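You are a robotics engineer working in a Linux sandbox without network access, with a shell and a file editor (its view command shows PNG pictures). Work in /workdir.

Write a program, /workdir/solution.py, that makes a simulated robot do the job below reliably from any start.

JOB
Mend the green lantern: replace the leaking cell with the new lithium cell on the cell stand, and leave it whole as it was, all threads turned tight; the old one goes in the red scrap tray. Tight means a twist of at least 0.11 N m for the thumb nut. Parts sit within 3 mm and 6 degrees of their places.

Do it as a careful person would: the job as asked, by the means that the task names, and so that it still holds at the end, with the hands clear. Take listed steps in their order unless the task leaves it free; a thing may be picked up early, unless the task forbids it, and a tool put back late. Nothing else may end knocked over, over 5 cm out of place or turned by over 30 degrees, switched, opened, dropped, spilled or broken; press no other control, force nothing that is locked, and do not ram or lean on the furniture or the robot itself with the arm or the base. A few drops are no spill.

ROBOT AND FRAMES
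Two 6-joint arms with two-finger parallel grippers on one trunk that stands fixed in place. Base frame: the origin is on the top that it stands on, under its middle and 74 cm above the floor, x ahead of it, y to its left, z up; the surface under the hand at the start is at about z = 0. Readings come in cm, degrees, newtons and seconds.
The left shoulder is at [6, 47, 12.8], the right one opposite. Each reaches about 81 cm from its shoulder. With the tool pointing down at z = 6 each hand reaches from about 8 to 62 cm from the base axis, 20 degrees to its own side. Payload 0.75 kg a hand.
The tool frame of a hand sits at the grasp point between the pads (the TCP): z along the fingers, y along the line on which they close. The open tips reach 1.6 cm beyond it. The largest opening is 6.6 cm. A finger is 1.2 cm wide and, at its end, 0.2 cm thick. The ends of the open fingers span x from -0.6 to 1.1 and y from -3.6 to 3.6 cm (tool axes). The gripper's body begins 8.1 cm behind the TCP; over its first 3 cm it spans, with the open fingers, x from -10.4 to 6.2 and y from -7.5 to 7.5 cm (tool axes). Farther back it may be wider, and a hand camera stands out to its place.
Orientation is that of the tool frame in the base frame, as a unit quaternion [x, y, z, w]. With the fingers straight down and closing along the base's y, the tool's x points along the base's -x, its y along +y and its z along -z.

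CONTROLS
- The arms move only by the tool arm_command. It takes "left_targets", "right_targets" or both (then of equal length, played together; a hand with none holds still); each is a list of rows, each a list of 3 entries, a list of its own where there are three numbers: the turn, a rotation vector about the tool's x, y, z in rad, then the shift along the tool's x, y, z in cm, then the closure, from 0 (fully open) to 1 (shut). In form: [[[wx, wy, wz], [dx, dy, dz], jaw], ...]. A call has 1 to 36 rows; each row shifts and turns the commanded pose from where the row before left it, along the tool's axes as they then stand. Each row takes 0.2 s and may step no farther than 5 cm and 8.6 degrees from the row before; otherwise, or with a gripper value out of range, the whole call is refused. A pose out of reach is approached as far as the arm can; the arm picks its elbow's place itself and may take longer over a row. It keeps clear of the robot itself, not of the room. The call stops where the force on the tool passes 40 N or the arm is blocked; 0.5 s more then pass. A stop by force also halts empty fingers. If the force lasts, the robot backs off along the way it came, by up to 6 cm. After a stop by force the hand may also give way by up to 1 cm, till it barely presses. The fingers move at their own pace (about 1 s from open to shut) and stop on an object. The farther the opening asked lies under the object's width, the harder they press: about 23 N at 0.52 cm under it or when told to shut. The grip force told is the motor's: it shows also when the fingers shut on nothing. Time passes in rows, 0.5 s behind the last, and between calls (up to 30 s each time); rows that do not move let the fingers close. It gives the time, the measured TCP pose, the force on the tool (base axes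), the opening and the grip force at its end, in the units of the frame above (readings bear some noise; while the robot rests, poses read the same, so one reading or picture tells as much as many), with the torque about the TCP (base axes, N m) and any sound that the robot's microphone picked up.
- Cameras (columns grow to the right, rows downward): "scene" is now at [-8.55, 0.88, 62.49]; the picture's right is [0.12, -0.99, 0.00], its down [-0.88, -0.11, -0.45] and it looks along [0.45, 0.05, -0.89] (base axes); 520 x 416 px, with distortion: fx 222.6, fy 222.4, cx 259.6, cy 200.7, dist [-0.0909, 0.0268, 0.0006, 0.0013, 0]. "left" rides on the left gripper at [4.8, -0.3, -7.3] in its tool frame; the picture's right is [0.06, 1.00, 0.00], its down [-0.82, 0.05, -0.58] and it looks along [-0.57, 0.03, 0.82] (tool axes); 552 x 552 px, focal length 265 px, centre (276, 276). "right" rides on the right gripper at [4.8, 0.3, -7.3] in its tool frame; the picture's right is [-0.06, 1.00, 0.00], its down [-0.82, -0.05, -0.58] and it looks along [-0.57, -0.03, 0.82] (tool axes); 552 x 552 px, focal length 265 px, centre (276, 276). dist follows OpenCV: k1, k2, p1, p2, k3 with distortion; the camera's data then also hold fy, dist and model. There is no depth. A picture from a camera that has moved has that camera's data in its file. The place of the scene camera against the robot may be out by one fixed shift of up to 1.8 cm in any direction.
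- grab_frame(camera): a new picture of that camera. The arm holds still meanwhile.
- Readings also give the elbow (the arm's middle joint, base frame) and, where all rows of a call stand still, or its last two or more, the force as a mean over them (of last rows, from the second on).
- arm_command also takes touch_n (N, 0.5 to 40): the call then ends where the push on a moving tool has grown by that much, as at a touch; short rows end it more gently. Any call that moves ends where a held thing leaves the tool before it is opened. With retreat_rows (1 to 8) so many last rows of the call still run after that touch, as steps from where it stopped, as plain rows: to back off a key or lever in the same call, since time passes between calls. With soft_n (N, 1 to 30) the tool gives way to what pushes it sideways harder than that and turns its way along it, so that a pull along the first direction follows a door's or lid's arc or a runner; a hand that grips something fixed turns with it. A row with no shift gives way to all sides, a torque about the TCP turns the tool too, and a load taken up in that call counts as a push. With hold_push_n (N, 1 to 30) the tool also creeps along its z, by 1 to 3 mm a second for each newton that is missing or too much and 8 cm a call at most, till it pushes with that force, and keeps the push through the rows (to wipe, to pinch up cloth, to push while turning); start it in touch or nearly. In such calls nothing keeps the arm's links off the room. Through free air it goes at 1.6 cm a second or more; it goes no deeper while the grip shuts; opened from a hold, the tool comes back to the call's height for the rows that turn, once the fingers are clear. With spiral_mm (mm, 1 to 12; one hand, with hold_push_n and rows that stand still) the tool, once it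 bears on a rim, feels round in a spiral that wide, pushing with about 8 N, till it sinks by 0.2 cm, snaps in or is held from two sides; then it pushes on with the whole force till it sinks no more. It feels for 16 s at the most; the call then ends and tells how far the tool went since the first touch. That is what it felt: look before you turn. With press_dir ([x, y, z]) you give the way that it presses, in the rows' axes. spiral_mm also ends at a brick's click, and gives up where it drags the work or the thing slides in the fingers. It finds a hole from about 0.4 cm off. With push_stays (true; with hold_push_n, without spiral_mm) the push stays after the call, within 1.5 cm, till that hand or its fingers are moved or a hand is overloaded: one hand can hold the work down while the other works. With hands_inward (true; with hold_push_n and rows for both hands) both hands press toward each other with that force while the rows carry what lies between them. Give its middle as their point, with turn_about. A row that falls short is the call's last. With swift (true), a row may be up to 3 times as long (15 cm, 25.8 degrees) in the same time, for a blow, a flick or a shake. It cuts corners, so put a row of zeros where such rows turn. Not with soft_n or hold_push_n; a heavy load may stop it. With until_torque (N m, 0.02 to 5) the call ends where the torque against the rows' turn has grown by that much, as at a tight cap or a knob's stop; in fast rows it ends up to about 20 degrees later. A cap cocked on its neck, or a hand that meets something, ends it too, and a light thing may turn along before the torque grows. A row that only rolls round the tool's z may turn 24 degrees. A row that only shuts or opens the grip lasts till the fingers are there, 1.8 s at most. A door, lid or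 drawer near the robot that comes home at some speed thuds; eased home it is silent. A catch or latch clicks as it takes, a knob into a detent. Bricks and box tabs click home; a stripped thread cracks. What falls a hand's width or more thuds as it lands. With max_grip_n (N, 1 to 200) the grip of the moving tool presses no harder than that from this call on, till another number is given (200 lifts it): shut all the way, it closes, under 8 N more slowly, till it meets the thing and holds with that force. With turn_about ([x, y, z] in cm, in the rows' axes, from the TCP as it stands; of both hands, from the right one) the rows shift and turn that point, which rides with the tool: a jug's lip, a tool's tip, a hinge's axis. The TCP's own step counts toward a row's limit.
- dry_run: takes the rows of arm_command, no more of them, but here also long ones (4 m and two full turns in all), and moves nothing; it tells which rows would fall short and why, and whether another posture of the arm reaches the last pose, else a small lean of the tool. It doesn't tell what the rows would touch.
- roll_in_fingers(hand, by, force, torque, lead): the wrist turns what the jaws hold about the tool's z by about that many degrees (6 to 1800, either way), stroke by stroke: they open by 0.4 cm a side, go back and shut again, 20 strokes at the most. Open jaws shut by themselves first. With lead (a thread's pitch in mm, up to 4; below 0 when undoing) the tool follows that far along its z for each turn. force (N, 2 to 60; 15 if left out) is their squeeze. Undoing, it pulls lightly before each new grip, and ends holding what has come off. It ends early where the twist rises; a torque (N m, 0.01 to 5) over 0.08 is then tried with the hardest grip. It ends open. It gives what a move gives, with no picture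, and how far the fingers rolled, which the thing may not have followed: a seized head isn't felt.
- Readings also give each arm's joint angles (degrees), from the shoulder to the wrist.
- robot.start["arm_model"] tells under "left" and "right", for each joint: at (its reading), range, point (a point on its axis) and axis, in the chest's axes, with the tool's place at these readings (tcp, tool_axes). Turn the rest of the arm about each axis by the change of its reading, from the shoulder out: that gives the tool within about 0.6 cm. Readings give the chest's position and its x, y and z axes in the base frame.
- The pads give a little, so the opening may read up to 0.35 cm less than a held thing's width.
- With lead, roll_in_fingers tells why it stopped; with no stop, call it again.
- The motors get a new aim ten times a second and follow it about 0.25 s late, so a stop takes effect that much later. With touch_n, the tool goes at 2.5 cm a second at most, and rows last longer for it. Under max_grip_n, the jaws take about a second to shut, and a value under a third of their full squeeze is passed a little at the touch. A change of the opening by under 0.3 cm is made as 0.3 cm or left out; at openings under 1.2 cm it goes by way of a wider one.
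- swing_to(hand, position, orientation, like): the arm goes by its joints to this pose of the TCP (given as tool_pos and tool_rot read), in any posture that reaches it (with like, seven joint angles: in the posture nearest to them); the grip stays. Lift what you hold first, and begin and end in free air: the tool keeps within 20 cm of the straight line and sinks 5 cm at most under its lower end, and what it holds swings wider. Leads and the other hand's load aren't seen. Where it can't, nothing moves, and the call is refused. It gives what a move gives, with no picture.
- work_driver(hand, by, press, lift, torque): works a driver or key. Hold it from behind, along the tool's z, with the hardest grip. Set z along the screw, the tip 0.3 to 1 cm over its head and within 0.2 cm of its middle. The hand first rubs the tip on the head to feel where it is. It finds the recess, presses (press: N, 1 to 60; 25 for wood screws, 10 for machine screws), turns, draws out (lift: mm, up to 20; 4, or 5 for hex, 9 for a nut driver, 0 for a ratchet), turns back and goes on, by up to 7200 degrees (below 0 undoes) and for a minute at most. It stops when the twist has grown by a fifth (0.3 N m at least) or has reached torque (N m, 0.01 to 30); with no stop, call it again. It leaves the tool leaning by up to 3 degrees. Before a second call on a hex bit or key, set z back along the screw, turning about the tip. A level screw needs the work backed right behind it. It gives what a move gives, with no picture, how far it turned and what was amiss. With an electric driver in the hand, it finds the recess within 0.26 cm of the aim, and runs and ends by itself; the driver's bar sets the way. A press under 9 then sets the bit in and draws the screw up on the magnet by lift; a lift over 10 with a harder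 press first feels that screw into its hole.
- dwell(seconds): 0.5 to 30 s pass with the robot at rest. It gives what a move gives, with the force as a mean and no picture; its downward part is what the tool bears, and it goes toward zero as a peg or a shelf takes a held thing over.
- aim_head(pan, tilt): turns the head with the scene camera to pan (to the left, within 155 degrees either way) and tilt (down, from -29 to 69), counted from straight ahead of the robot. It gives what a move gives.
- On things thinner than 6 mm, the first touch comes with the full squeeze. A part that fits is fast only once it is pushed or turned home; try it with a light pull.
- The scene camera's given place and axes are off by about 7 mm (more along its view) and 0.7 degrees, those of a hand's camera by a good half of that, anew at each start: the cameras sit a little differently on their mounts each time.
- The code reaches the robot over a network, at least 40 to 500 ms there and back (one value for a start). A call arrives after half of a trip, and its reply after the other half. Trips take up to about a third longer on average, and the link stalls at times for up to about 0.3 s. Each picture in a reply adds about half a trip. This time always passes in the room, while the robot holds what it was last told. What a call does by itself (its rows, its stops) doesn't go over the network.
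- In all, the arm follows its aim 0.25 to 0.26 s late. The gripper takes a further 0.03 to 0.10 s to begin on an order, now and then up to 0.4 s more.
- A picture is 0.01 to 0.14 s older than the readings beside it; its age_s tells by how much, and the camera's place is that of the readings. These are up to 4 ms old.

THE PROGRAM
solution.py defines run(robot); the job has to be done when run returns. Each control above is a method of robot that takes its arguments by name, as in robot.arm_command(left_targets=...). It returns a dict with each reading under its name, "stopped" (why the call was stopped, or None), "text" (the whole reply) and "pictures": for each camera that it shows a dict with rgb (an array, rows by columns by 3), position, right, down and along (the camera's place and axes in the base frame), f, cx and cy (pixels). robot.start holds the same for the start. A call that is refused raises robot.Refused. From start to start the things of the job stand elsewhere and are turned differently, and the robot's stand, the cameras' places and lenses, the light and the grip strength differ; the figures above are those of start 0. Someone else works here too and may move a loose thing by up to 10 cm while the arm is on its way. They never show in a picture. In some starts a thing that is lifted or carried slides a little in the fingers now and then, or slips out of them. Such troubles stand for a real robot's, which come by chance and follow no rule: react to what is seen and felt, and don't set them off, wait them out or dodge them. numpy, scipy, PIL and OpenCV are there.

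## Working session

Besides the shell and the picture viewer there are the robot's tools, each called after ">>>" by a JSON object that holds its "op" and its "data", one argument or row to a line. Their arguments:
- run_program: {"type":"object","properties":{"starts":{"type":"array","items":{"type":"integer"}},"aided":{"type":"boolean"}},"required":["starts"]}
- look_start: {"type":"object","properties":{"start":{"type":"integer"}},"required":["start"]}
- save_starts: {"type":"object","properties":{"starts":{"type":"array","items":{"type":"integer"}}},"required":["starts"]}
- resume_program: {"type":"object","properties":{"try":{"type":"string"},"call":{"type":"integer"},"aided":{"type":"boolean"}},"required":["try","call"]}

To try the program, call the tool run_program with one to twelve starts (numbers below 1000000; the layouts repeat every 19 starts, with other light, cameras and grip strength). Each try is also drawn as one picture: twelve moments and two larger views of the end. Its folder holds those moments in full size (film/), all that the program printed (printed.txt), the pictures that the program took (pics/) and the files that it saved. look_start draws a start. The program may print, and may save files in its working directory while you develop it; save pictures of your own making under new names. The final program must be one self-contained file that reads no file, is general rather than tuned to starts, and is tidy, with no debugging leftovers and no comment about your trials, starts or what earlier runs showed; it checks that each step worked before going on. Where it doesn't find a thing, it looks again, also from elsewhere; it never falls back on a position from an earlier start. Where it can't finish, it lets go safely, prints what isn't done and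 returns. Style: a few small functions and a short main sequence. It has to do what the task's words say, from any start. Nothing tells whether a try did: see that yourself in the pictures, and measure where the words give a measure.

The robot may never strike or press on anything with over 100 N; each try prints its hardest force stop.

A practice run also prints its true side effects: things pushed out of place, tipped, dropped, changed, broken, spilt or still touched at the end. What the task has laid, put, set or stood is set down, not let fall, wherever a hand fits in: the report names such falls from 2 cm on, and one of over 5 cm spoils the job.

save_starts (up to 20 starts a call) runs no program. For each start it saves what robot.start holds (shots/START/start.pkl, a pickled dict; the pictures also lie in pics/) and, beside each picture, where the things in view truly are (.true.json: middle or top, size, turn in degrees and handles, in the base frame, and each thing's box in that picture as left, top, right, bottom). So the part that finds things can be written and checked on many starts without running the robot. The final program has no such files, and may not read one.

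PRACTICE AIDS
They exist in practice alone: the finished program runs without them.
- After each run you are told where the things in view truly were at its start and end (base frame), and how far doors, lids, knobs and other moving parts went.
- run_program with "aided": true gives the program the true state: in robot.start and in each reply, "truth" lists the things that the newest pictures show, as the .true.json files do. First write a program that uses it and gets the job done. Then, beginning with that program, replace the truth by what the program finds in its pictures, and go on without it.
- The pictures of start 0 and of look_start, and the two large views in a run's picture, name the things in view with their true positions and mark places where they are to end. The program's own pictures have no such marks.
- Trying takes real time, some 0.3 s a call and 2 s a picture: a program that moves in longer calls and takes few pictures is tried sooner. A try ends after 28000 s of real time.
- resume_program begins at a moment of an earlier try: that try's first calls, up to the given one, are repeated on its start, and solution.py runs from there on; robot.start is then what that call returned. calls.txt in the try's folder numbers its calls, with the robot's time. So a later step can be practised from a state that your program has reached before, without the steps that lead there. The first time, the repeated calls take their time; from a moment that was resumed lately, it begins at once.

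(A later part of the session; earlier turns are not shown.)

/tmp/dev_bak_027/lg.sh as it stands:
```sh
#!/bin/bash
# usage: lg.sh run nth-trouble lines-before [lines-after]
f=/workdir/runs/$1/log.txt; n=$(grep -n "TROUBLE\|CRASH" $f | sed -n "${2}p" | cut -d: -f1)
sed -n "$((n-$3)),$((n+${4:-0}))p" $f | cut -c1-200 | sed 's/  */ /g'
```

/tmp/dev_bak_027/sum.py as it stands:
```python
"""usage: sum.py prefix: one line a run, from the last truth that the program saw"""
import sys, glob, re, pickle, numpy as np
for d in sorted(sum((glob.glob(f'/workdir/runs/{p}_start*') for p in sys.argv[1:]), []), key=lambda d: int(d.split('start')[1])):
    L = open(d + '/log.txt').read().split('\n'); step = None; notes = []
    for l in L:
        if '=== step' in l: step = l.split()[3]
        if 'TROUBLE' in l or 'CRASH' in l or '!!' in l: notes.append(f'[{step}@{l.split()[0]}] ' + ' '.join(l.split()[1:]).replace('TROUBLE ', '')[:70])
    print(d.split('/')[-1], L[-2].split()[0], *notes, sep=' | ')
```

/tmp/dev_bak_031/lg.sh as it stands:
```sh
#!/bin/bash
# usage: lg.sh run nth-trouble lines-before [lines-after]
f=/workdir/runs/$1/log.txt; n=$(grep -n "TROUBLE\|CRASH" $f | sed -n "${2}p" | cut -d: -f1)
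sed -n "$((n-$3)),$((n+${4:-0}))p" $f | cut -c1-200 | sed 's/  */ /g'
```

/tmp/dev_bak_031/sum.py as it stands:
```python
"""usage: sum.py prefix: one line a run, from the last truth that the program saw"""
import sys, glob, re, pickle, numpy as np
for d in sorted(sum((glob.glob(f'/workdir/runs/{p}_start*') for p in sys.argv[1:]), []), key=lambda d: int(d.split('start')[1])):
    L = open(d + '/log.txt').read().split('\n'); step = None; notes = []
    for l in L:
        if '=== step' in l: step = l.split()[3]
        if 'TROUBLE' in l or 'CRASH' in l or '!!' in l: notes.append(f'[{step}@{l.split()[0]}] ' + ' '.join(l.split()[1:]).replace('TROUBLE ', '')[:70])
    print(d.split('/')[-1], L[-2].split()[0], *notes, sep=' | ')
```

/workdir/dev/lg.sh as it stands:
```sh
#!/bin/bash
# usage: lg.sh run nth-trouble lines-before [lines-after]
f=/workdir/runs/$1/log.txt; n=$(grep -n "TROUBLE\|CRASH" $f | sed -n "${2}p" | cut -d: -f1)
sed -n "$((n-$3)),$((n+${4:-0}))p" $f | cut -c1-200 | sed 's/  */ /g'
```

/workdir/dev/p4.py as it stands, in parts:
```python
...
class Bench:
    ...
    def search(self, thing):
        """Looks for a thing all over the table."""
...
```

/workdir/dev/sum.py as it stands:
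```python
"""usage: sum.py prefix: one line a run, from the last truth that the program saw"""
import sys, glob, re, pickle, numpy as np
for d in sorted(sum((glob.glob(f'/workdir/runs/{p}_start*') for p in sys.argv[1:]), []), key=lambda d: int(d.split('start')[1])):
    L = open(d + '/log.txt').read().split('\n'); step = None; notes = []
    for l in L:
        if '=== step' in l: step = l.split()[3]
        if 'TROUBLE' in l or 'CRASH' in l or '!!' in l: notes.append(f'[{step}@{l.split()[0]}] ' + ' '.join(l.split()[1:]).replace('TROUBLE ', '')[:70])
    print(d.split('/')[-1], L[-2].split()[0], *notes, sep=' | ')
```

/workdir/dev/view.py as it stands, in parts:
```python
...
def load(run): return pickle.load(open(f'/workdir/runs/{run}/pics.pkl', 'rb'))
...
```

```bash
cd /workdir && cat > dev/widths.py <<'E'
import sys, glob, re, collections, numpy as np
S = collections.defaultdict(list)
for d in sorted(sum((glob.glob(f'/workdir/runs/{p}_start*') for p in sys.argv[1:]), [])):
    ws, name = None, None
    for l in open(d + '/log.txt'):
        m = re.search(r' [lr] grip (\S+) -> (\S+)', l)
        if m:
            if ws and name: S[name].append((round(max(abs(np.array(ws) - ws[0])), 2), round(max(abs(np.diff(ws))), 2), d.split('/')[-1], l.split()[0], ws[0], ws[-1]))
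            ws, name = ([float(m[2])] if float(m[1]) == 0 else None), None
        elif ws is not None:
            m = re.search(r' w (\S+)$', l.strip())
            if m: ws.append(float(m[1]))
            m = re.search(r'hold (.*?) \[', l)
            if m: name = m[1]
for n, v in S.items():
    v.sort(reverse=True); print(n, len(v)); [print('   ', x) for x in v[:9] if x[0] > 0.03]
E
python3 dev/widths.py 023 026 027 030 031
```

```text
lantern 59
    (np.float64(2.2), np.float64(2.2), '027_start21', '708', 5.55, 5.55)
thumb nut 106
    (np.float64(0.18), np.float64(0.15), '027_start34', '553', 2.86, 2.69)
    (np.float64(0.16), np.float64(0.16), '030_start36', '149', 2.86, 2.7)
    (np.float64(0.15), np.float64(0.15), '027_start23', '149', 2.81, 2.66)
    (np.float64(0.15), np.float64(0.14), '031_start50', '160', 2.84, 2.69)
    (np.float64(0.14), np.float64(0.11), '031_start53', '269', 2.82, 2.68)
    (np.float64(0.14), np.float64(0.1), '031_start41', '522', 2.83, 2.69)
    (np.float64(0.14), np.float64(0.1), '027_start33', '208', 2.82, 2.68)
    (np.float64(0.14), np.float64(0.05), '031_start55', '517', 2.88, 2.74)
    (np.float64(0.11), np.float64(0.11), '026_start27', '144', 2.8, 2.69)
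cover 111
    (np.float64(2.27), np.float64(2.27), '023_start7', '522', 5.52, 5.52)
    (np.float64(0.14), np.float64(0.14), '031_start48', '384', 5.49, 5.35)
leaking cell 95
    (np.float64(0.04), np.float64(0.04), '031_start47', '412', 1.67, 1.63)
new cell 62
    (np.float64(1.68), np.float64(1.68), '023_start1', '354', 1.65, 1.65)
    (np.float64(0.04), np.float64(0.04), '027_start19', '423', 1.67, 1.67)
```

>>> {"op": "run_program", "data": {
  "starts": [45,56,49,47,53,55],
  "aided": true
}}

```text
start 45: the program ran to its end; ended at 1404 s after 724 calls; force stops 0; side effects: none; picture: runs/032_start45/film.png
truly, at the start (base frame, cm): lantern base middle [16.7, 0.4, 7.6], turned -174.0 degrees; lithium cell middle [38.0, 9.0, 3.3], turned -138.0 degrees; cell cover middle [16.7, 0.4, 5.9], turned -174.0 degrees; reflector disc middle [16.7, 0.4, 8.1], turned -174.0 degrees; lantern globe middle [16.7, 0.4, 10.1], turned -174.0 degrees; lantern hood middle [16.7, 0.4, 13.0], turned -174.0 degrees; thumb nut middle [16.7, 0.4, 14.8], turned -174.0 degrees; red scrap tray top [32.9, -15.6, 0.4], turned 141.0 degrees; scrap tray middle [32.9, -15.6, 1.4], turned 141.0 degrees; cell stand middle [32.0, 15.0, 1.0], turned -90.0 degrees; travel adapter middle [45.0, 2.0, 2.3], turned -82.0 degrees; leaflet middle [60.1, -12.6, 13.3], turned -91.0 degrees
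truly, at the end (base frame, cm): lantern base middle [16.1, -0.5, 7.6], turned 174.0 degrees; lithium cell middle [14.0, -0.2, 3.8], turned 142.0 degrees; cell cover middle [16.1, -0.5, 5.9], turned 174.0 degrees; reflector disc middle [16.1, -0.5, 8.1], turned 174.0 degrees; lantern globe middle [16.0, -0.5, 10.1], turned 174.0 degrees; lantern hood middle [16.1, -0.4, 13.0], turned 174.0 degrees; thumb nut middle [16.1, -0.5, 14.8], turned 116.0 degrees; leaking cell middle [31.1, -15.1, 3.7], turned -128.0 degrees; red scrap tray top [32.9, -15.6, 0.4], turned 141.0 degrees; light bulb middle [25.0, -58.0, 2.9], turned -8.0 degrees; scrap tray middle [32.9, -15.6, 1.4], turned 141.0 degrees; cell stand middle [32.0, 15.0, 1.0], turned -90.0 degrees
The lantern is mended.

start 56: the program ran to its end; ended at 1285 s after 677 calls; force stops 0; side effects: none; picture: runs/032_start56/film.png
truly, at the start (base frame, cm): lantern base middle [42.3, -8.7, 7.6], turned -20.0 degrees; lithium cell middle [32.0, 4.7, 3.3], turned -142.0 degrees; cell cover middle [42.3, -8.7, 5.9], turned -20.0 degrees; reflector disc middle [42.3, -8.7, 8.1], turned -20.0 degrees; diode tower middle [42.3, -8.7, 10.3], turned -20.0 degrees; lantern globe middle [42.3, -8.7, 10.1], turned -20.0 degrees; lantern hood middle [42.3, -8.7, 13.0], turned -20.0 degrees; thumb nut middle [42.3, -8.7, 14.8], turned -20.0 degrees; red scrap tray top [32.5, -30.0, 0.4], turned -90.0 degrees; scrap tray middle [32.5, -30.0, 1.4], turned -90.0 degrees; travel adapter middle [45.0, 7.0, 2.3], turned -82.0 degrees; cell stand middle [32.0, 20.0, 1.0], turned -90.0 degrees; leaflet middle [62.4, 3.3, 13.3], turned -92.0 degrees; light bulb middle [25.0, -53.0, 2.9], turned -8.0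 degrees
truly, at the end (base frame, cm): lantern base middle [42.5, -8.5, 7.6], turned -19.0 degrees; lithium cell middle [44.4, -9.2, 3.8], turned -45.0 degrees; cell cover middle [42.5, -8.6, 5.9], turned -20.0 degrees; reflector disc middle [42.4, -8.6, 8.1], turned -17.0 degrees; lantern globe middle [42.5, -8.6, 10.1], turned -19.0 degrees; lantern hood middle [42.5, -8.6, 13.0], turned -16.0 degrees; thumb nut middle [42.5, -8.5, 14.8], turned -11.0 degrees; leaking cell middle [31.6, -32.9, 3.7], turned -152.0 degrees; red scrap tray top [32.5, -30.0, 0.4], turned -90.0 degrees; light bulb middle [25.0, -53.0, 2.9], turned -8.0 degrees; scrap tray middle [32.5, -30.0, 1.4], turned -90.0 degrees; cell stand middle [32.0, 20.0, 1.0], turned -90.0 degrees
The lantern is mended.

start 49: the program ran to its end; ended at 1381 s after 706 calls; force stops 0; side effects: none; picture: runs/032_start49/film.png
truly, at the start (base frame, cm): lantern base middle [31.9, 3.2, 7.6], turned -103.0 degrees; lithium cell middle [19.8, 1.7, 3.3], turned -132.0 degrees; cell cover middle [31.9, 3.2, 5.9], turned -103.0 degrees; reflector disc middle [31.9, 3.2, 8.1], turned -103.0 degrees; diode tower middle [31.9, 3.2, 10.3], turned -103.0 degrees; lantern globe middle [31.9, 3.2, 10.1], turned -103.0 degrees; lantern hood middle [31.9, 3.2, 13.0], turned -103.0 degrees; thumb nut middle [31.9, 3.2, 14.8], turned -103.0 degrees; red scrap tray top [32.5, -25.0, 0.4], turned -90.0 degrees; scrap tray middle [32.5, -25.0, 1.4], turned -90.0 degrees; cell stand middle [32.0, 25.0, 1.0], turned -90.0 degrees; travel adapter middle [45.0, 12.0, 2.3], turned -82.0 degrees; leaflet middle [58.9, 1.3, 13.3], turned -91.0 degrees; light bulb middle [25.0, -48.0, 2.9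], turned -8.0 degrees
truly, at the end (base frame, cm): lantern base middle [31.8, 3.3, 7.6], turned -104.0 degrees; cell cover middle [31.8, 3.2, 5.9], turned -104.0 degrees; reflector disc middle [31.8, 3.2, 8.1], turned -103.0 degrees; lantern globe middle [31.8, 3.1, 10.1], turned -103.0 degrees; lantern hood middle [31.8, 3.2, 13.0], turned -102.0 degrees; thumb nut middle [31.8, 3.3, 14.8], turned 130.0 degrees; leaking cell middle [31.6, -28.1, 3.7], turned 63.0 degrees; red scrap tray top [32.5, -25.0, 0.4], turned -90.0 degrees; light bulb middle [25.0, -48.0, 2.9], turned -8.0 degrees; scrap tray middle [32.5, -25.0, 1.4], turned -90.0 degrees; cell stand middle [32.0, 25.0, 1.0], turned -90.0 degrees; travel adapter middle [45.0, 12.0, 2.3], turned -82.0 degrees
The lantern is mended.

start 47: the program ran to its end; ended at 1426 s after 718 calls; force stops 0; side effects: none; picture: runs/032_start47/film.png
truly, at the start (base frame, cm): lantern base middle [38.0, 0.8, 7.6], turned -23.0 degrees; lithium cell middle [25.7, 10.4, 3.3], turned -54.0 degrees; cell cover middle [38.0, 0.8, 5.9], turned -23.0 degrees; reflector disc middle [38.0, 0.8, 8.1], turned -23.0 degrees; diode tower middle [38.0, 0.8, 10.3], turned -23.0 degrees; lantern globe middle [38.0, 0.8, 10.1], turned -23.0 degrees; lantern hood middle [38.0, 0.8, 13.0], turned -23.0 degrees; thumb nut middle [38.0, 0.8, 14.8], turned -23.0 degrees; red scrap tray top [32.5, -20.0, 0.4], turned -90.0 degrees; scrap tray middle [32.5, -20.0, 1.4], turned -90.0 degrees; travel adapter middle [45.0, 17.0, 2.3], turned -82.0 degrees; cell stand middle [32.0, 30.0, 1.0], turned -90.0 degrees; leaflet middle [59.5, 10.8, 13.3], turned -88.0 degrees; light bulb middle [25.0, -43.0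, 2.9], turned -8.0 degrees
truly, at the end (base frame, cm): lantern base middle [38.2, 0.6, 7.6], turned -24.0 degrees; cell cover middle [38.2, 0.7, 5.9], turned -24.0 degrees; reflector disc middle [38.2, 0.7, 8.1], turned -25.0 degrees; diode tower middle [38.1, 0.7, 10.2], turned -26.0 degrees; lantern globe middle [38.2, 0.7, 10.1], turned -26.0 degrees; lantern hood middle [38.2, 0.7, 13.0], turned -25.0 degrees; thumb nut middle [38.2, 0.6, 14.8], turned -143.0 degrees; leaking cell middle [31.4, -23.4, 3.7], turned 91.0 degrees; red scrap tray top [32.5, -20.0, 0.4], turned -90.0 degrees; light bulb middle [25.0, -43.0, 2.9], turned -8.0 degrees; cell stand middle [32.0, 30.0, 1.0], turned -90.0 degrees; scrap tray middle [32.5, -20.0, 1.4], turned -90.0 degrees; travel adapter middle [45.0, 17.0, 2.3], turned -82.0 degrees
The lantern is mended.

start 53: the program ran to its end; ended at 1718 s after 771 calls; force stops 0; side effects: none; picture: runs/032_start53/film.png
truly, at the start (base frame, cm): lantern base middle [30.8, 0.0, 7.6], turned -109.0 degrees; lithium cell middle [19.9, 0.9, 3.3], turned -175.0 degrees; cell cover middle [30.8, 0.0, 5.9], turned -109.0 degrees; reflector disc middle [30.8, 0.0, 8.1], turned -109.0 degrees; diode tower middle [30.8, 0.0, 10.3], turned -109.0 degrees; lantern globe middle [30.8, 0.0, 10.1], turned -109.0 degrees; lantern hood middle [30.8, 0.0, 13.0], turned -109.0 degrees; thumb nut middle [30.8, 0.0, 14.8], turned -109.0 degrees; red scrap tray top [27.5, -35.0, 0.4], turned -90.0 degrees; cell stand middle [27.0, 15.0, 1.0], turned -90.0 degrees; travel adapter middle [40.0, 2.0, 2.3], turned -82.0 degrees; leaflet middle [54.8, -13.1, 13.3], turned -90.0 degrees; scrap tray middle [27.5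, -35.0, 1.4], turned -90.0 degrees
truly, at the end (base frame, cm): lantern base middle [31.0, 0.0, 7.6], turned -110.0 degrees; cell cover middle [31.0, 0.0, 5.9], turned -109.0 degrees; reflector disc middle [31.1, 0.0, 8.1], turned -108.0 degrees; lantern globe middle [31.0, 0.0, 10.1], turned -108.0 degrees; lantern hood middle [31.0, 0.0, 13.0], turned -108.0 degrees; thumb nut middle [31.0, 0.0, 14.8], turned 157.0 degrees; leaking cell middle [25.5, -38.3, 3.7], turned 25.0 degrees; red scrap tray top [27.5, -35.0, 0.4], turned -90.0 degrees; scrap tray middle [27.5, -35.0, 1.4], turned -90.0 degrees; light bulb middle [20.0, -58.0, 2.9], turned -8.0 degrees; cell stand middle [27.0, 15.0, 1.0], turned -90.0 degrees; leaflet middle [54.8, -13.1, 13.3], turned -90.0 degrees
Trying to lift off the cover with all that stands on it: the cover is not in the hand.
The lantern is mended.

start 55: the program ran to its end; ended at 1120 s after 576 calls; force stops 0; side effects: none; picture: runs/032_start55/film.png
truly, at the start (base frame, cm): lantern base middle [16.0, 15.0, 7.6], turned -48.0 degrees; lithium cell middle [38.8, 9.2, 3.3], turned -141.0 degrees; cell cover middle [16.0, 15.0, 5.9], turned -48.0 degrees; reflector disc middle [16.0, 15.0, 8.1], turned -48.0 degrees; lantern globe middle [16.0, 15.0, 10.1], turned -48.0 degrees; lantern hood middle [16.0, 15.0, 13.0], turned -48.0 degrees; thumb nut middle [16.0, 15.0, 14.8], turned -48.0 degrees; red scrap tray top [25.4, -5.0, 0.4], turned -7.0 degrees; light bulb middle [25.0, -58.0, 2.9], turned -8.0 degrees; cell stand middle [32.0, 15.0, 1.0], turned -90.0 degrees
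truly, at the end (base frame, cm): lantern base middle [16.8, 14.0, 7.6], turned -51.0 degrees; cell cover middle [16.8, 14.0, 5.9], turned -51.0 degrees; reflector disc middle [16.8, 14.0, 8.1], turned -51.0 degrees; lantern globe middle [16.8, 14.0, 10.1], turned -50.0 degrees; lantern hood middle [16.7, 14.1, 13.0], turned -50.0 degrees; thumb nut middle [16.8, 14.0, 14.8], turned -116.0 degrees; leaking cell middle [22.5, -3.3, 3.7], turned 109.0 degrees; red scrap tray top [25.4, -5.0, 0.4], turned -7.0 degrees; light bulb middle [25.0, -58.0, 2.9], turned -8.0 degrees; cell stand middle [32.0, 15.0, 1.0], turned -90.0 degrees
Trying to put the thumb nut on the rod: the thumb nut has moved.
The lantern is mended.
```

```bash
cd /workdir && python3 dev/sum.py 032; dev/lg.sh 032_start53 1 14 40 | grep -v " fit #"; dev/lg.sh 023_start7 1 60 3 | grep -v " fit #" | grep -n "w 5\|w 0\|w 3\|!!\|hold" | head -40
```

```text
032_start45 | 724
032_start47 | 718
032_start49 | 706
032_start53 | 771 | [3@246] the cover is not in the hand
032_start55 | 576 | [8@405] the thumb nut has moved
032_start56 | 677
 234 measure cover True [38.83 14.15 4.2 ] 80.98 [0. 4.2] proud 0.04 true [38.9, 14.7] z4.2 yaw -98.0 tilt 0
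 235 l move [38.79 13.91 19.5 ] err [-0. 0.04 -0.12] [0.1 0.4 0. ] F [2.8, -1.8, 0.9] w 6.58
 236 l move [38.79 13.91 16.9 ] err [ 0.04 0.02 -0.03] [ 0.2 0. -0.2] F [-0.4, 0.7, -1.3] w 6.58
 237 l grip 7.1 -> 6.58 0.1 [38.84 13.92 16.88]
 239 measure lantern True [38.9 14.19 0. ] 81.28 None proud 0.01 true [38.9, 14.7] z0.0 yaw -98.0 tilt 0
 239 measure cover True [38.88 14.15 4.2 ] 81.12 [0. 4.2] proud 0.01 true [38.9, 14.7] z4.2 yaw -98.0 tilt 0
 240 l move [38.84 13.91 16.9 ] err [ 0. -0.06 -0.08] [-0.1 -0. -0.1] F [-1.3, 0.6, -1.4] w 6.58
 241 l move [38.84 13.91 16.9 ] err [-0.01 -0.03 -0.04] [-0.1 -0. -0.1] F [1.1, -0.8, 0.2] w 6.58
 242 l move [38.84 13.91 7.7 ] err [0.01 0.04 0.12] [0.1 0.1 0.1] F [-0.3, 0.5, -1.4] w 6.58
 243 l grip 0 -> 5.53 27.7 [38.87 13.93 7.87]
 244 l move [38.84 13.91 9.7 ] err [ 0.07 -0.02 -0.17] [ 0.1 0.1 -0.3] F [3.2, -2.4, -0.3] w 5.17
 246 TROUBLE the cover is not in the hand
 247 l grip 7.03 -> 6.57 0.1 [38.91 13.9 9.43]
 248 l move [38.91 13.9 19.5 ] err [-0.06 0.15 -0.18] [ 0.3 0.1 -0.2] F [2.3, -3.5, 1.0] w 6.57
 250 measure lantern True [38.92 14.19 0. ] 81.81 None proud 0.01 true [38.9, 14.7] z0.0 yaw -98.0 tilt 0
 250 measure cover True [38.91 14.15 4.2 ] 81.63 [0. 4.2] proud 0.01 true [38.9, 14.7] z4.2 yaw -98.0 tilt 0
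 251 r grip 8.1 -> 6.6 0.1 [ 31.94 -47.07 25.12]
 252 r move [ 31.94 -47.07 25.12] err [-0.02 -0.03 0.01] [0. 0.1 0. ] F [0.0, 0.1, -0.4] w 6.6
 252 === step 3 take_off_cover clock 567.6
 253 l move [32.01 47. 25. ] err [-0.08 0.01 0.04] [ 0.3 -0.4 -0.2] F [2.2, 0.8, 0.4] w 6.57
 254 r move [ 31.99 -47. 25. ] err [ 0.03 -0.07 -0.03] [-0.2 0. 0.2] F [0.4, 0.1, 0.0] w 6.6
 256 free place cover [37. 28.5 0. ]
 257 l grip 6.6 -> 6.57 0.0 [31.93 47. 25.02]
 258 l move [38.91 14.15 19.5 ] err [0.08 0.18 0.2 ] [0.1 0. 0. ] F [0.8, -1.2, 0.9] w 6.57
 260 measure lantern True [38.86 14.16 0. ] 81.38 None proud 0.02 true [38.9, 14.7] z0.0 yaw -98.0 tilt 0
 260 measure cover True [38.85 14.14 4.2 ] 81.51 [0. 4.2] proud 0.02 true [38.9, 14.7] z4.2 yaw -98.0 tilt 0
 261 l move [38.81 13.89 19.5 ] err [-0. 0.03 -0.13] [-0. 0.1 0. ] F [3.2, -2.3, 1.3] w 6.57
 262 l move [38.81 13.89 16.9 ] err [-0.02 -0.02 -0.06] [ 0. -0.1 -0.1] F [1.0, -0.3, -0.5] w 6.57
 263 l grip 7.1 -> 6.57 0.0 [38.78 13.86 16.85]
 265 measure lantern True [38.91 14.19 0. ] 81.53 None proud 0.01 true [38.9, 14.7] z0.0 yaw -98.0 tilt 0
 265 measure cover True [38.9 14.16 4.2 ] 81.4 [0. 4.2] proud 0.01 true [38.9, 14.7] z4.2 yaw -98.0 tilt 0
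 266 l move [38.86 13.91 16.9 ] err [-0.04 -0.01 0.14] [-0.2 0.2 -0.1] F [0.4, 1.0, -0.5] w 6.57
 267 l move [38.86 13.91 16.9 ] err [-0.12 0. -0.08] [0.2 0. 0.2] F [-0.1, 1.6, -1.5] w 6.57
 268 l move [38.86 13.91 7.7 ] err [0.06 0.08 0.06] [-0.1 0.2 -0.1] F [-2.2, 1.7, -0.4] w 6.57
 269 l grip 0 -> 5.53 28.4 [38.88 13.94 7.79]
 270 l move [38.86 13.91 9.7 ] err [-0. -0.04 -0.4 ] [0.3 0.2 0.2] F [-0.2, -0.5, -2.1] w 5.53
 272 hold cover [ 0.18 -0. 1.02] axis [ 0.03 -0.01] true [38.9, 14.6] z5.7 yaw -99.0 tilt 1 est [38.9 14.06 7.41] z 5.71 w 5.53
 273 l move [38.89 13.87 20.12] err [ 0.05 -0.06 -0.23] [0. 0. 0.1] F [3.6, -2.9, 0.5] w 5.53
 274 l move [37.16 28.41 20.12] err [-0.04 0.07 -0.09] [ 0.3 -0.1 -0.1] F [0.5, 0.3, -1.7] w 5.53
 275 l move [37.16 28.41 5.62] err [-0.1 -0.01 0.12] [ 0.1 -0.1 0. ] F [-0.1, 0.3, -1.3] w 5.53
 277 hold cover [ 0.18 -0. 1.02] axis [ 0.03 -0.01] true [36.8, 29.1] z1.9 yaw -30.0 tilt 1 est [36.88 28.49 3.84] z 2.14 w 5.53
 278 l move [37.16 28.41 4.62] err [ 0.08 -0.1 0.01] [ 0.1 -0. 0. ] F [-0.7, -0.6, -2.8] w 5.53
 279 l PUSH [37.16 28.41 4.23] err [-0.07 0.06 0.05] [ 0. 0.2 -0.1] F [-0.2, 0.7, -0.9] w 5.53
 280 l PUSH [37.16 28.41 3.83] err [ 0.05 -0.03 0.04] [-0. -0. 0.] F [0.9, -0.5, -1.0] w 5.53
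 281 l PUSH [37.16 28.41 3.43] err [ 0.03 -0.07 0.41] [ 0.1 -0.5 -0. ] F [-2.4, 1.5, 5.6] w 5.53
 282 l PUSH [37.16 28.41 3.02] err [ 0.12 -0.11 0.79] [ 0. -0.8 -0.1] F [-2.3, 2.2, 11.0] w 5.53
1: 457 l move [16.19 1.52 8.94] err [-0.03 -0.03 0.08] [ 0. -0.1 0.1] F [-1.2, -1.5, -0.6] w 5.52
2: 458 l PUSH [16.19 1.52 7.44] err [-0.08 0.02 0.8 ] [-0.5 0.1 0.1] F [-0.9, -0.7, 8.9] w 5.52
3: 459 l PUSH [16.19 1.52 9.14] err [-0.1 0.08 -0.4 ] [0.1 0. 0.1] F [-0.2, -1.1, -1.0] w 5.52
4: 461 hold cover [ 0.36 -0. 0.94] axis [-0.17 0.03] true [16.9, 1.7] z4.7 yaw -160.0 tilt 0 est [16.42 1.72 6.9 ] z 5.2 w 5.52
5: 462 l move [16.19 1.52 8.94] err [-0.06 0.01 -0.02] [-0.1 0.1 0.1] F [0.0, 3.3, -1.0] w 5.52
6: 463 l PUSH [16.19 1.52 7.44] err [-0.05 -0.01 0.81] [-0.4 0. 0.1] F [-0.7, 1.6, 10.0] w 5.52
7: 464 l PUSH [16.19 1.52 9.14] err [-0.08 0.01 -0.26] [0.2 0.1 0.2] F [-0.1, 0.2, -3.6] w 5.52
8: 466 hold cover [ 0.36 -0. 0.94] axis [-0.17 0.03] true [16.9, 1.6] z4.8 yaw -160.0 tilt 0 est [16.47 1.66 7.05] z 5.35 w 5.52
9: 467 l move [16.35 1.52 8.94] err [-0.18 -0.07 0.01] [-0. -0.1 0.2] F [-1.3, -0.1, -1.2] w 5.52
10: 468 l move [16.35 1.52 8.94] err [-0.19 -0.01 -0.08] [ 0. -0.2 0.1] F [0.2, -1.3, -1.1] w 5.52
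11: 469 l move [16.35 1.52 8.94] err [-0.11 -0.05 0. ] [ 0. -0.1 -0. ] F [-2.3, 0.1, -1.0] w 5.52
12: 470 l move [16.35 1.52 8.94] err [-0.07 -0.04 -0.04] [-0.1 -0.3 -0. ] F [-1.4, -1.9, -1.0] w 5.52
13: 471 l move [16.35 1.52 8.94] err [-0.04 -0.02 -0.03] [-0.1 -0.1 -0. ] F [-2.2, 0.3, -1.5] w 5.52
14: 472 l PUSH [16.35 1.52 7.44] err [-0.11 -0.04 1.39] [-1. -0.2 0.1] F [-3.6, 6.0, 13.3] w 5.52
15: 473 l PUSH [16.35 1.52 9.14] err [-0.06 -0.01 -0.03] [-0. -0. 0.2] F [-2.6, 3.3, -2.8] w 5.52
16: 475 hold cover [ 0.36 -0. 0.94] axis [-0.17 0.03] true [17.0, 1.6] z5.1 yaw -160.0 tilt 1 est [16.64 1.61 7.29] z 5.59 w 5.52
17: 476 l move [16.03 1.52 8.94] err [ 0.14 0.03 -0.06] [-0.1 0.2 0.1] F [-0.9, 0.1, -2.3] w 5.52
18: 477 l move [16.03 1.52 8.94] err [ 0.07 -0.03 -0.06] [-0.1 0. -0.2] F [0.0, -2.6, -1.1] w 5.52
19: 478 l move [16.03 1.52 8.94] err [ 0.06 0.03 -0.02] [ 0. 0.2 -0.1] F [-0.4, 1.4, -1.7] w 5.52
20: 479 l PUSH [16.03 1.52 7.44] err [ 0.12 -0.13 0.78] [-0.4 0. 0.3] F [-2.1, 2.7, 10.5] w 5.52
21: 480 l PUSH [16.03 1.52 9.14] err [ 0.12 0.06 -0.37] [0.1 0. 0. ] F [1.0, -3.4, -1.6] w 5.52
22: 482 hold cover [ 0.36 -0. 0.94] axis [-0.17 0.03] true [16.9, 1.7] z4.7 yaw -160.0 tilt 1 est [16.5 1.74 6.95] z 5.25 w 5.52
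23: 483 l move [16.27 1.66 8.94] err [-0.06 -0.04 -0.22] [-0.1 0. 0.2] F [-1.0, -3.2, -2.4] w 5.52
24: 484 l move [16.27 1.66 8.94] err [-0.04 0.03 -0.15] [ 0. -0.2 0.1] F [0.3, -2.5, -2.6] w 5.52
25: 485 l move [16.27 1.66 8.94] err [-0.01 0.04 0.01] [ 0.1 0.1 -0.1] F [-0.4, -2.6, -2.1] w 5.52
26: 486 l PUSH [16.27 1.66 7.44] err [ 0.01 -0.08 0.77] [-0.6 -0.1 -0. ] F [-0.9, -1.8, 6.7] w 5.52
27: 487 l PUSH [16.27 1.66 9.14] err [ 0. 0.01 -0.09] [ 0.1 0.1 -0.1] F [-1.2, 0.6, -1.9] w 5.52
28: 489 hold cover [ 0.36 -0. 0.94] axis [-0.17 0.03] true [17.0, 1.8] z5.0 yaw -160.0 tilt 1 est [16.62 1.77 7.24] z 5.54 w 5.52
29: 490 l move [16.11 1.38 8.94] err [0.11 0.08 0.15] [ 0.2 0.1 -0. ] F [-1.8, 4.4, -3.0] w 5.52
30: 491 l move [16.11 1.38 8.94] err [0.07 0.1 0.17] [ 0.2 0.2 -0.1] F [-0.6, 2.8, -3.1] w 5.52
31: 492 l move [16.11 1.38 8.94] err [ 0.09 -0.04 0.05] [-0. 0. -0.2] F [-0.5, 0.7, -0.2] w 5.52
32: 493 l move [16.11 1.38 8.94] err [ 0.14 -0.11 0.03] [-0.3 0. 0.1] F [0.4, -1.8, 0.4] w 5.52
33: 494 l move [16.11 1.38 8.94] err [ 0.05 0.05 -0.05] [0.1 0. 0.1] F [-0.3, 2.5, -3.1] w 5.52
34: 495 l move [16.11 1.38 8.94] err [ 0.04 -0.01 0.04] [-0. 0. 0.1] F [-0.3, 0.2, -1.4] w 5.52
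35: 496 l PUSH [16.11 1.38 7.44] err [0.02 0.08 1.37] [-0.8 -0.1 -0.1] F [-1.1, 4.3, 15.1] w 5.52
36: 497 l PUSH [16.11 1.38 9.14] err [ 0.03 0.04 -0.14] [ 0.2 0.1 -0.2] F [0.5, -0.9, -1.0] w 5.52
37: 499 hold cover [ 0.36 -0. 0.94] axis [-0.17 0.03] true [16.9, 1.6] z4.9 yaw -160.0 tilt 1 est [16.47 1.54 7.16] z 5.46 w 5.52
38: 500 l move [16.11 1.66 8.94] err [ 0.02 -0.02 -0.07] [-0.1 0.1 -0.3] F [-0.3, -2.3, -1.8] w 5.52
39: 501 l PUSH [16.11 1.66 7.44] err [ 0.03 -0.2 0.78] [-0.6 -0. -0.1] F [-0.7, 1.4, 7.0] w 5.52
40: 502 l PUSH [16.11 1.66 9.14] err [ 0.05 -0.02 -0.27] [ 0. 0. -0.1] F [0.7, -5.2, -0.7] w 5.52
```

```bash
cd /workdir && python3 - <<'E'
import pickle
P=pickle.load(open('/workdir/runs/031_start48/pics.pkl','rb'))
for i,p in enumerate(P):
    if 335<p['call']<392: print(i,p['call'],p['load'],p['opening'],p['tool'][:3,3].round(2),[(t['name'],t['centre'],t['tilt']) for t in p['truth'] if 'hood' in t['name']], round(max([f['quality'] for f in p['fits'][:49]]),2))
E
cat dev/view.py | head -40
```

```text
55 343 cover 5.49 [22.55 13.81  5.24] [('lantern hood', [22.3, 14.3, 10.6], 0)] 1.0
56 347 cover 5.35 [36.46  7.56 20.  ] [('lantern hood', [36.3, 8.3, 20.5], 1)] 0.06
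57 349 cover 5.35 [36.44  7.54 20.02] [('lantern hood', [36.3, 8.3, 20.6], 1)] 0.1
58 355 cover 5.35 [36.76 11.66 16.96] [('lantern hood', [36.6, 12.4, 17.5], 1)] 0.26
59 357 cover 5.35 [36.77 11.65 16.99] [('lantern hood', [36.6, 12.4, 17.6], 1)] 0.38
60 375 cover 5.35 [36.78 11.72  9.13] [('lantern hood', [36.6, 12.5, 9.7], 1)] 0.45
61 377 cover 5.35 [36.8  11.7   9.15] [('lantern hood', [36.6, 12.5, 9.8], 1)] 0.54
62 389 None 6.59 [36.84 11.92 19.46] [('lantern hood', [36.6, 12.5, 8.1], 0)] 0.52
"""usage: view.py run out.png n [n ...] [--crop half] [--nofit] [--size S] [--cols C]"""
import sys, pickle, numpy as np, cv2
exec(open('/workdir/dev/p1.py').read()); exec(open('/workdir/dev/p2.py').read())
sys.path.insert(0, '/workdir/dev')
from mont import mont
def load(run): return pickle.load(open(f'/workdir/runs/{run}/pics.pkl', 'rb'))
def mkview(p):
    rgb = cv2.imdecode(p['rgb'], 1)
    v = View(dict(rgb=rgb, f=p['f'], cx=p.get('cx', 276), cy=p.get('cy', 276)), p['pose'])
    v.clear = np.unpackbits(p['clear'])[:v.clear.size].reshape(v.clear.shape)
    return v
def draw(p, crop=None, fits=True, S=3, which=None, gain=1.3):
    v = mkview(p); im = cv2.resize(np.clip(v.rgb * gain, 0, 255).astype(np.uint8), None, fx=S, fy=S, interpolation=cv2.INTER_CUBIC); c = np.array([276, 276])
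    cols = [(255, 255, 0), (255, 0, 255), (0, 255, 255), (255, 128, 0)]
    for k, f in enumerate(p['fits'] if which is None else [p['fits'][which]]):
        sh = [Solid(*s) for s in f['shape']]; ot = [([Solid(*s) for s in a], b) for a, b in f['others']]
        pts, _ = v.edges(sh, f['pose'], ot); px = v.pixels(apply(f['pose'], pts))
        if len(px): c = np.clip(px, 0, 552).mean(0)
        if fits:
            for q in px: cv2.circle(im, tuple(np.round((q + 0.5) * S - 0.5).astype(int)), 1, cols[k % 4], -1)
    if crop:
        x, y = np.clip(c, crop, 552 - crop).astype(int); im = im[(y - crop) * S:(y + crop) * S, (x - crop) * S:(x + crop) * S]
    return np.ascontiguousarray(im[::-1, ::-1])
if __name__ == '__main__':
    import argparse
    ap = argparse.ArgumentParser(); ap.add_argument('run'); ap.add_argument('out'); ap.add_argument('n', type=int, nargs='+')
    ap.add_argument('--crop', type=int); ap.add_argument('--nofit', action='store_true'); ap.add_argument('--size', type=int, default=500); ap.add_argument('--cols', type=int, default=3); ap.add_argument('--which', type=int); ap.add_argument('--gain', type=float, default=1.3)
    a = ap.parse_args(); P = load(a.run)
    mont([draw(P[n], a.crop, not a.nofit, which=a.which, gain=a.gain) for n in a.n], a.out, a.cols, a.size, labels=[f"#{n} " + ' '.join('%.2f' % f['quality'] for f in P[n]['fits']) for n in a.n])
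```

```bash
cd /workdir && python3 dev/view.py 031_start48 /tmp/a.png 54 55 56 --nofit --size 520
```

```text
(no output)
```

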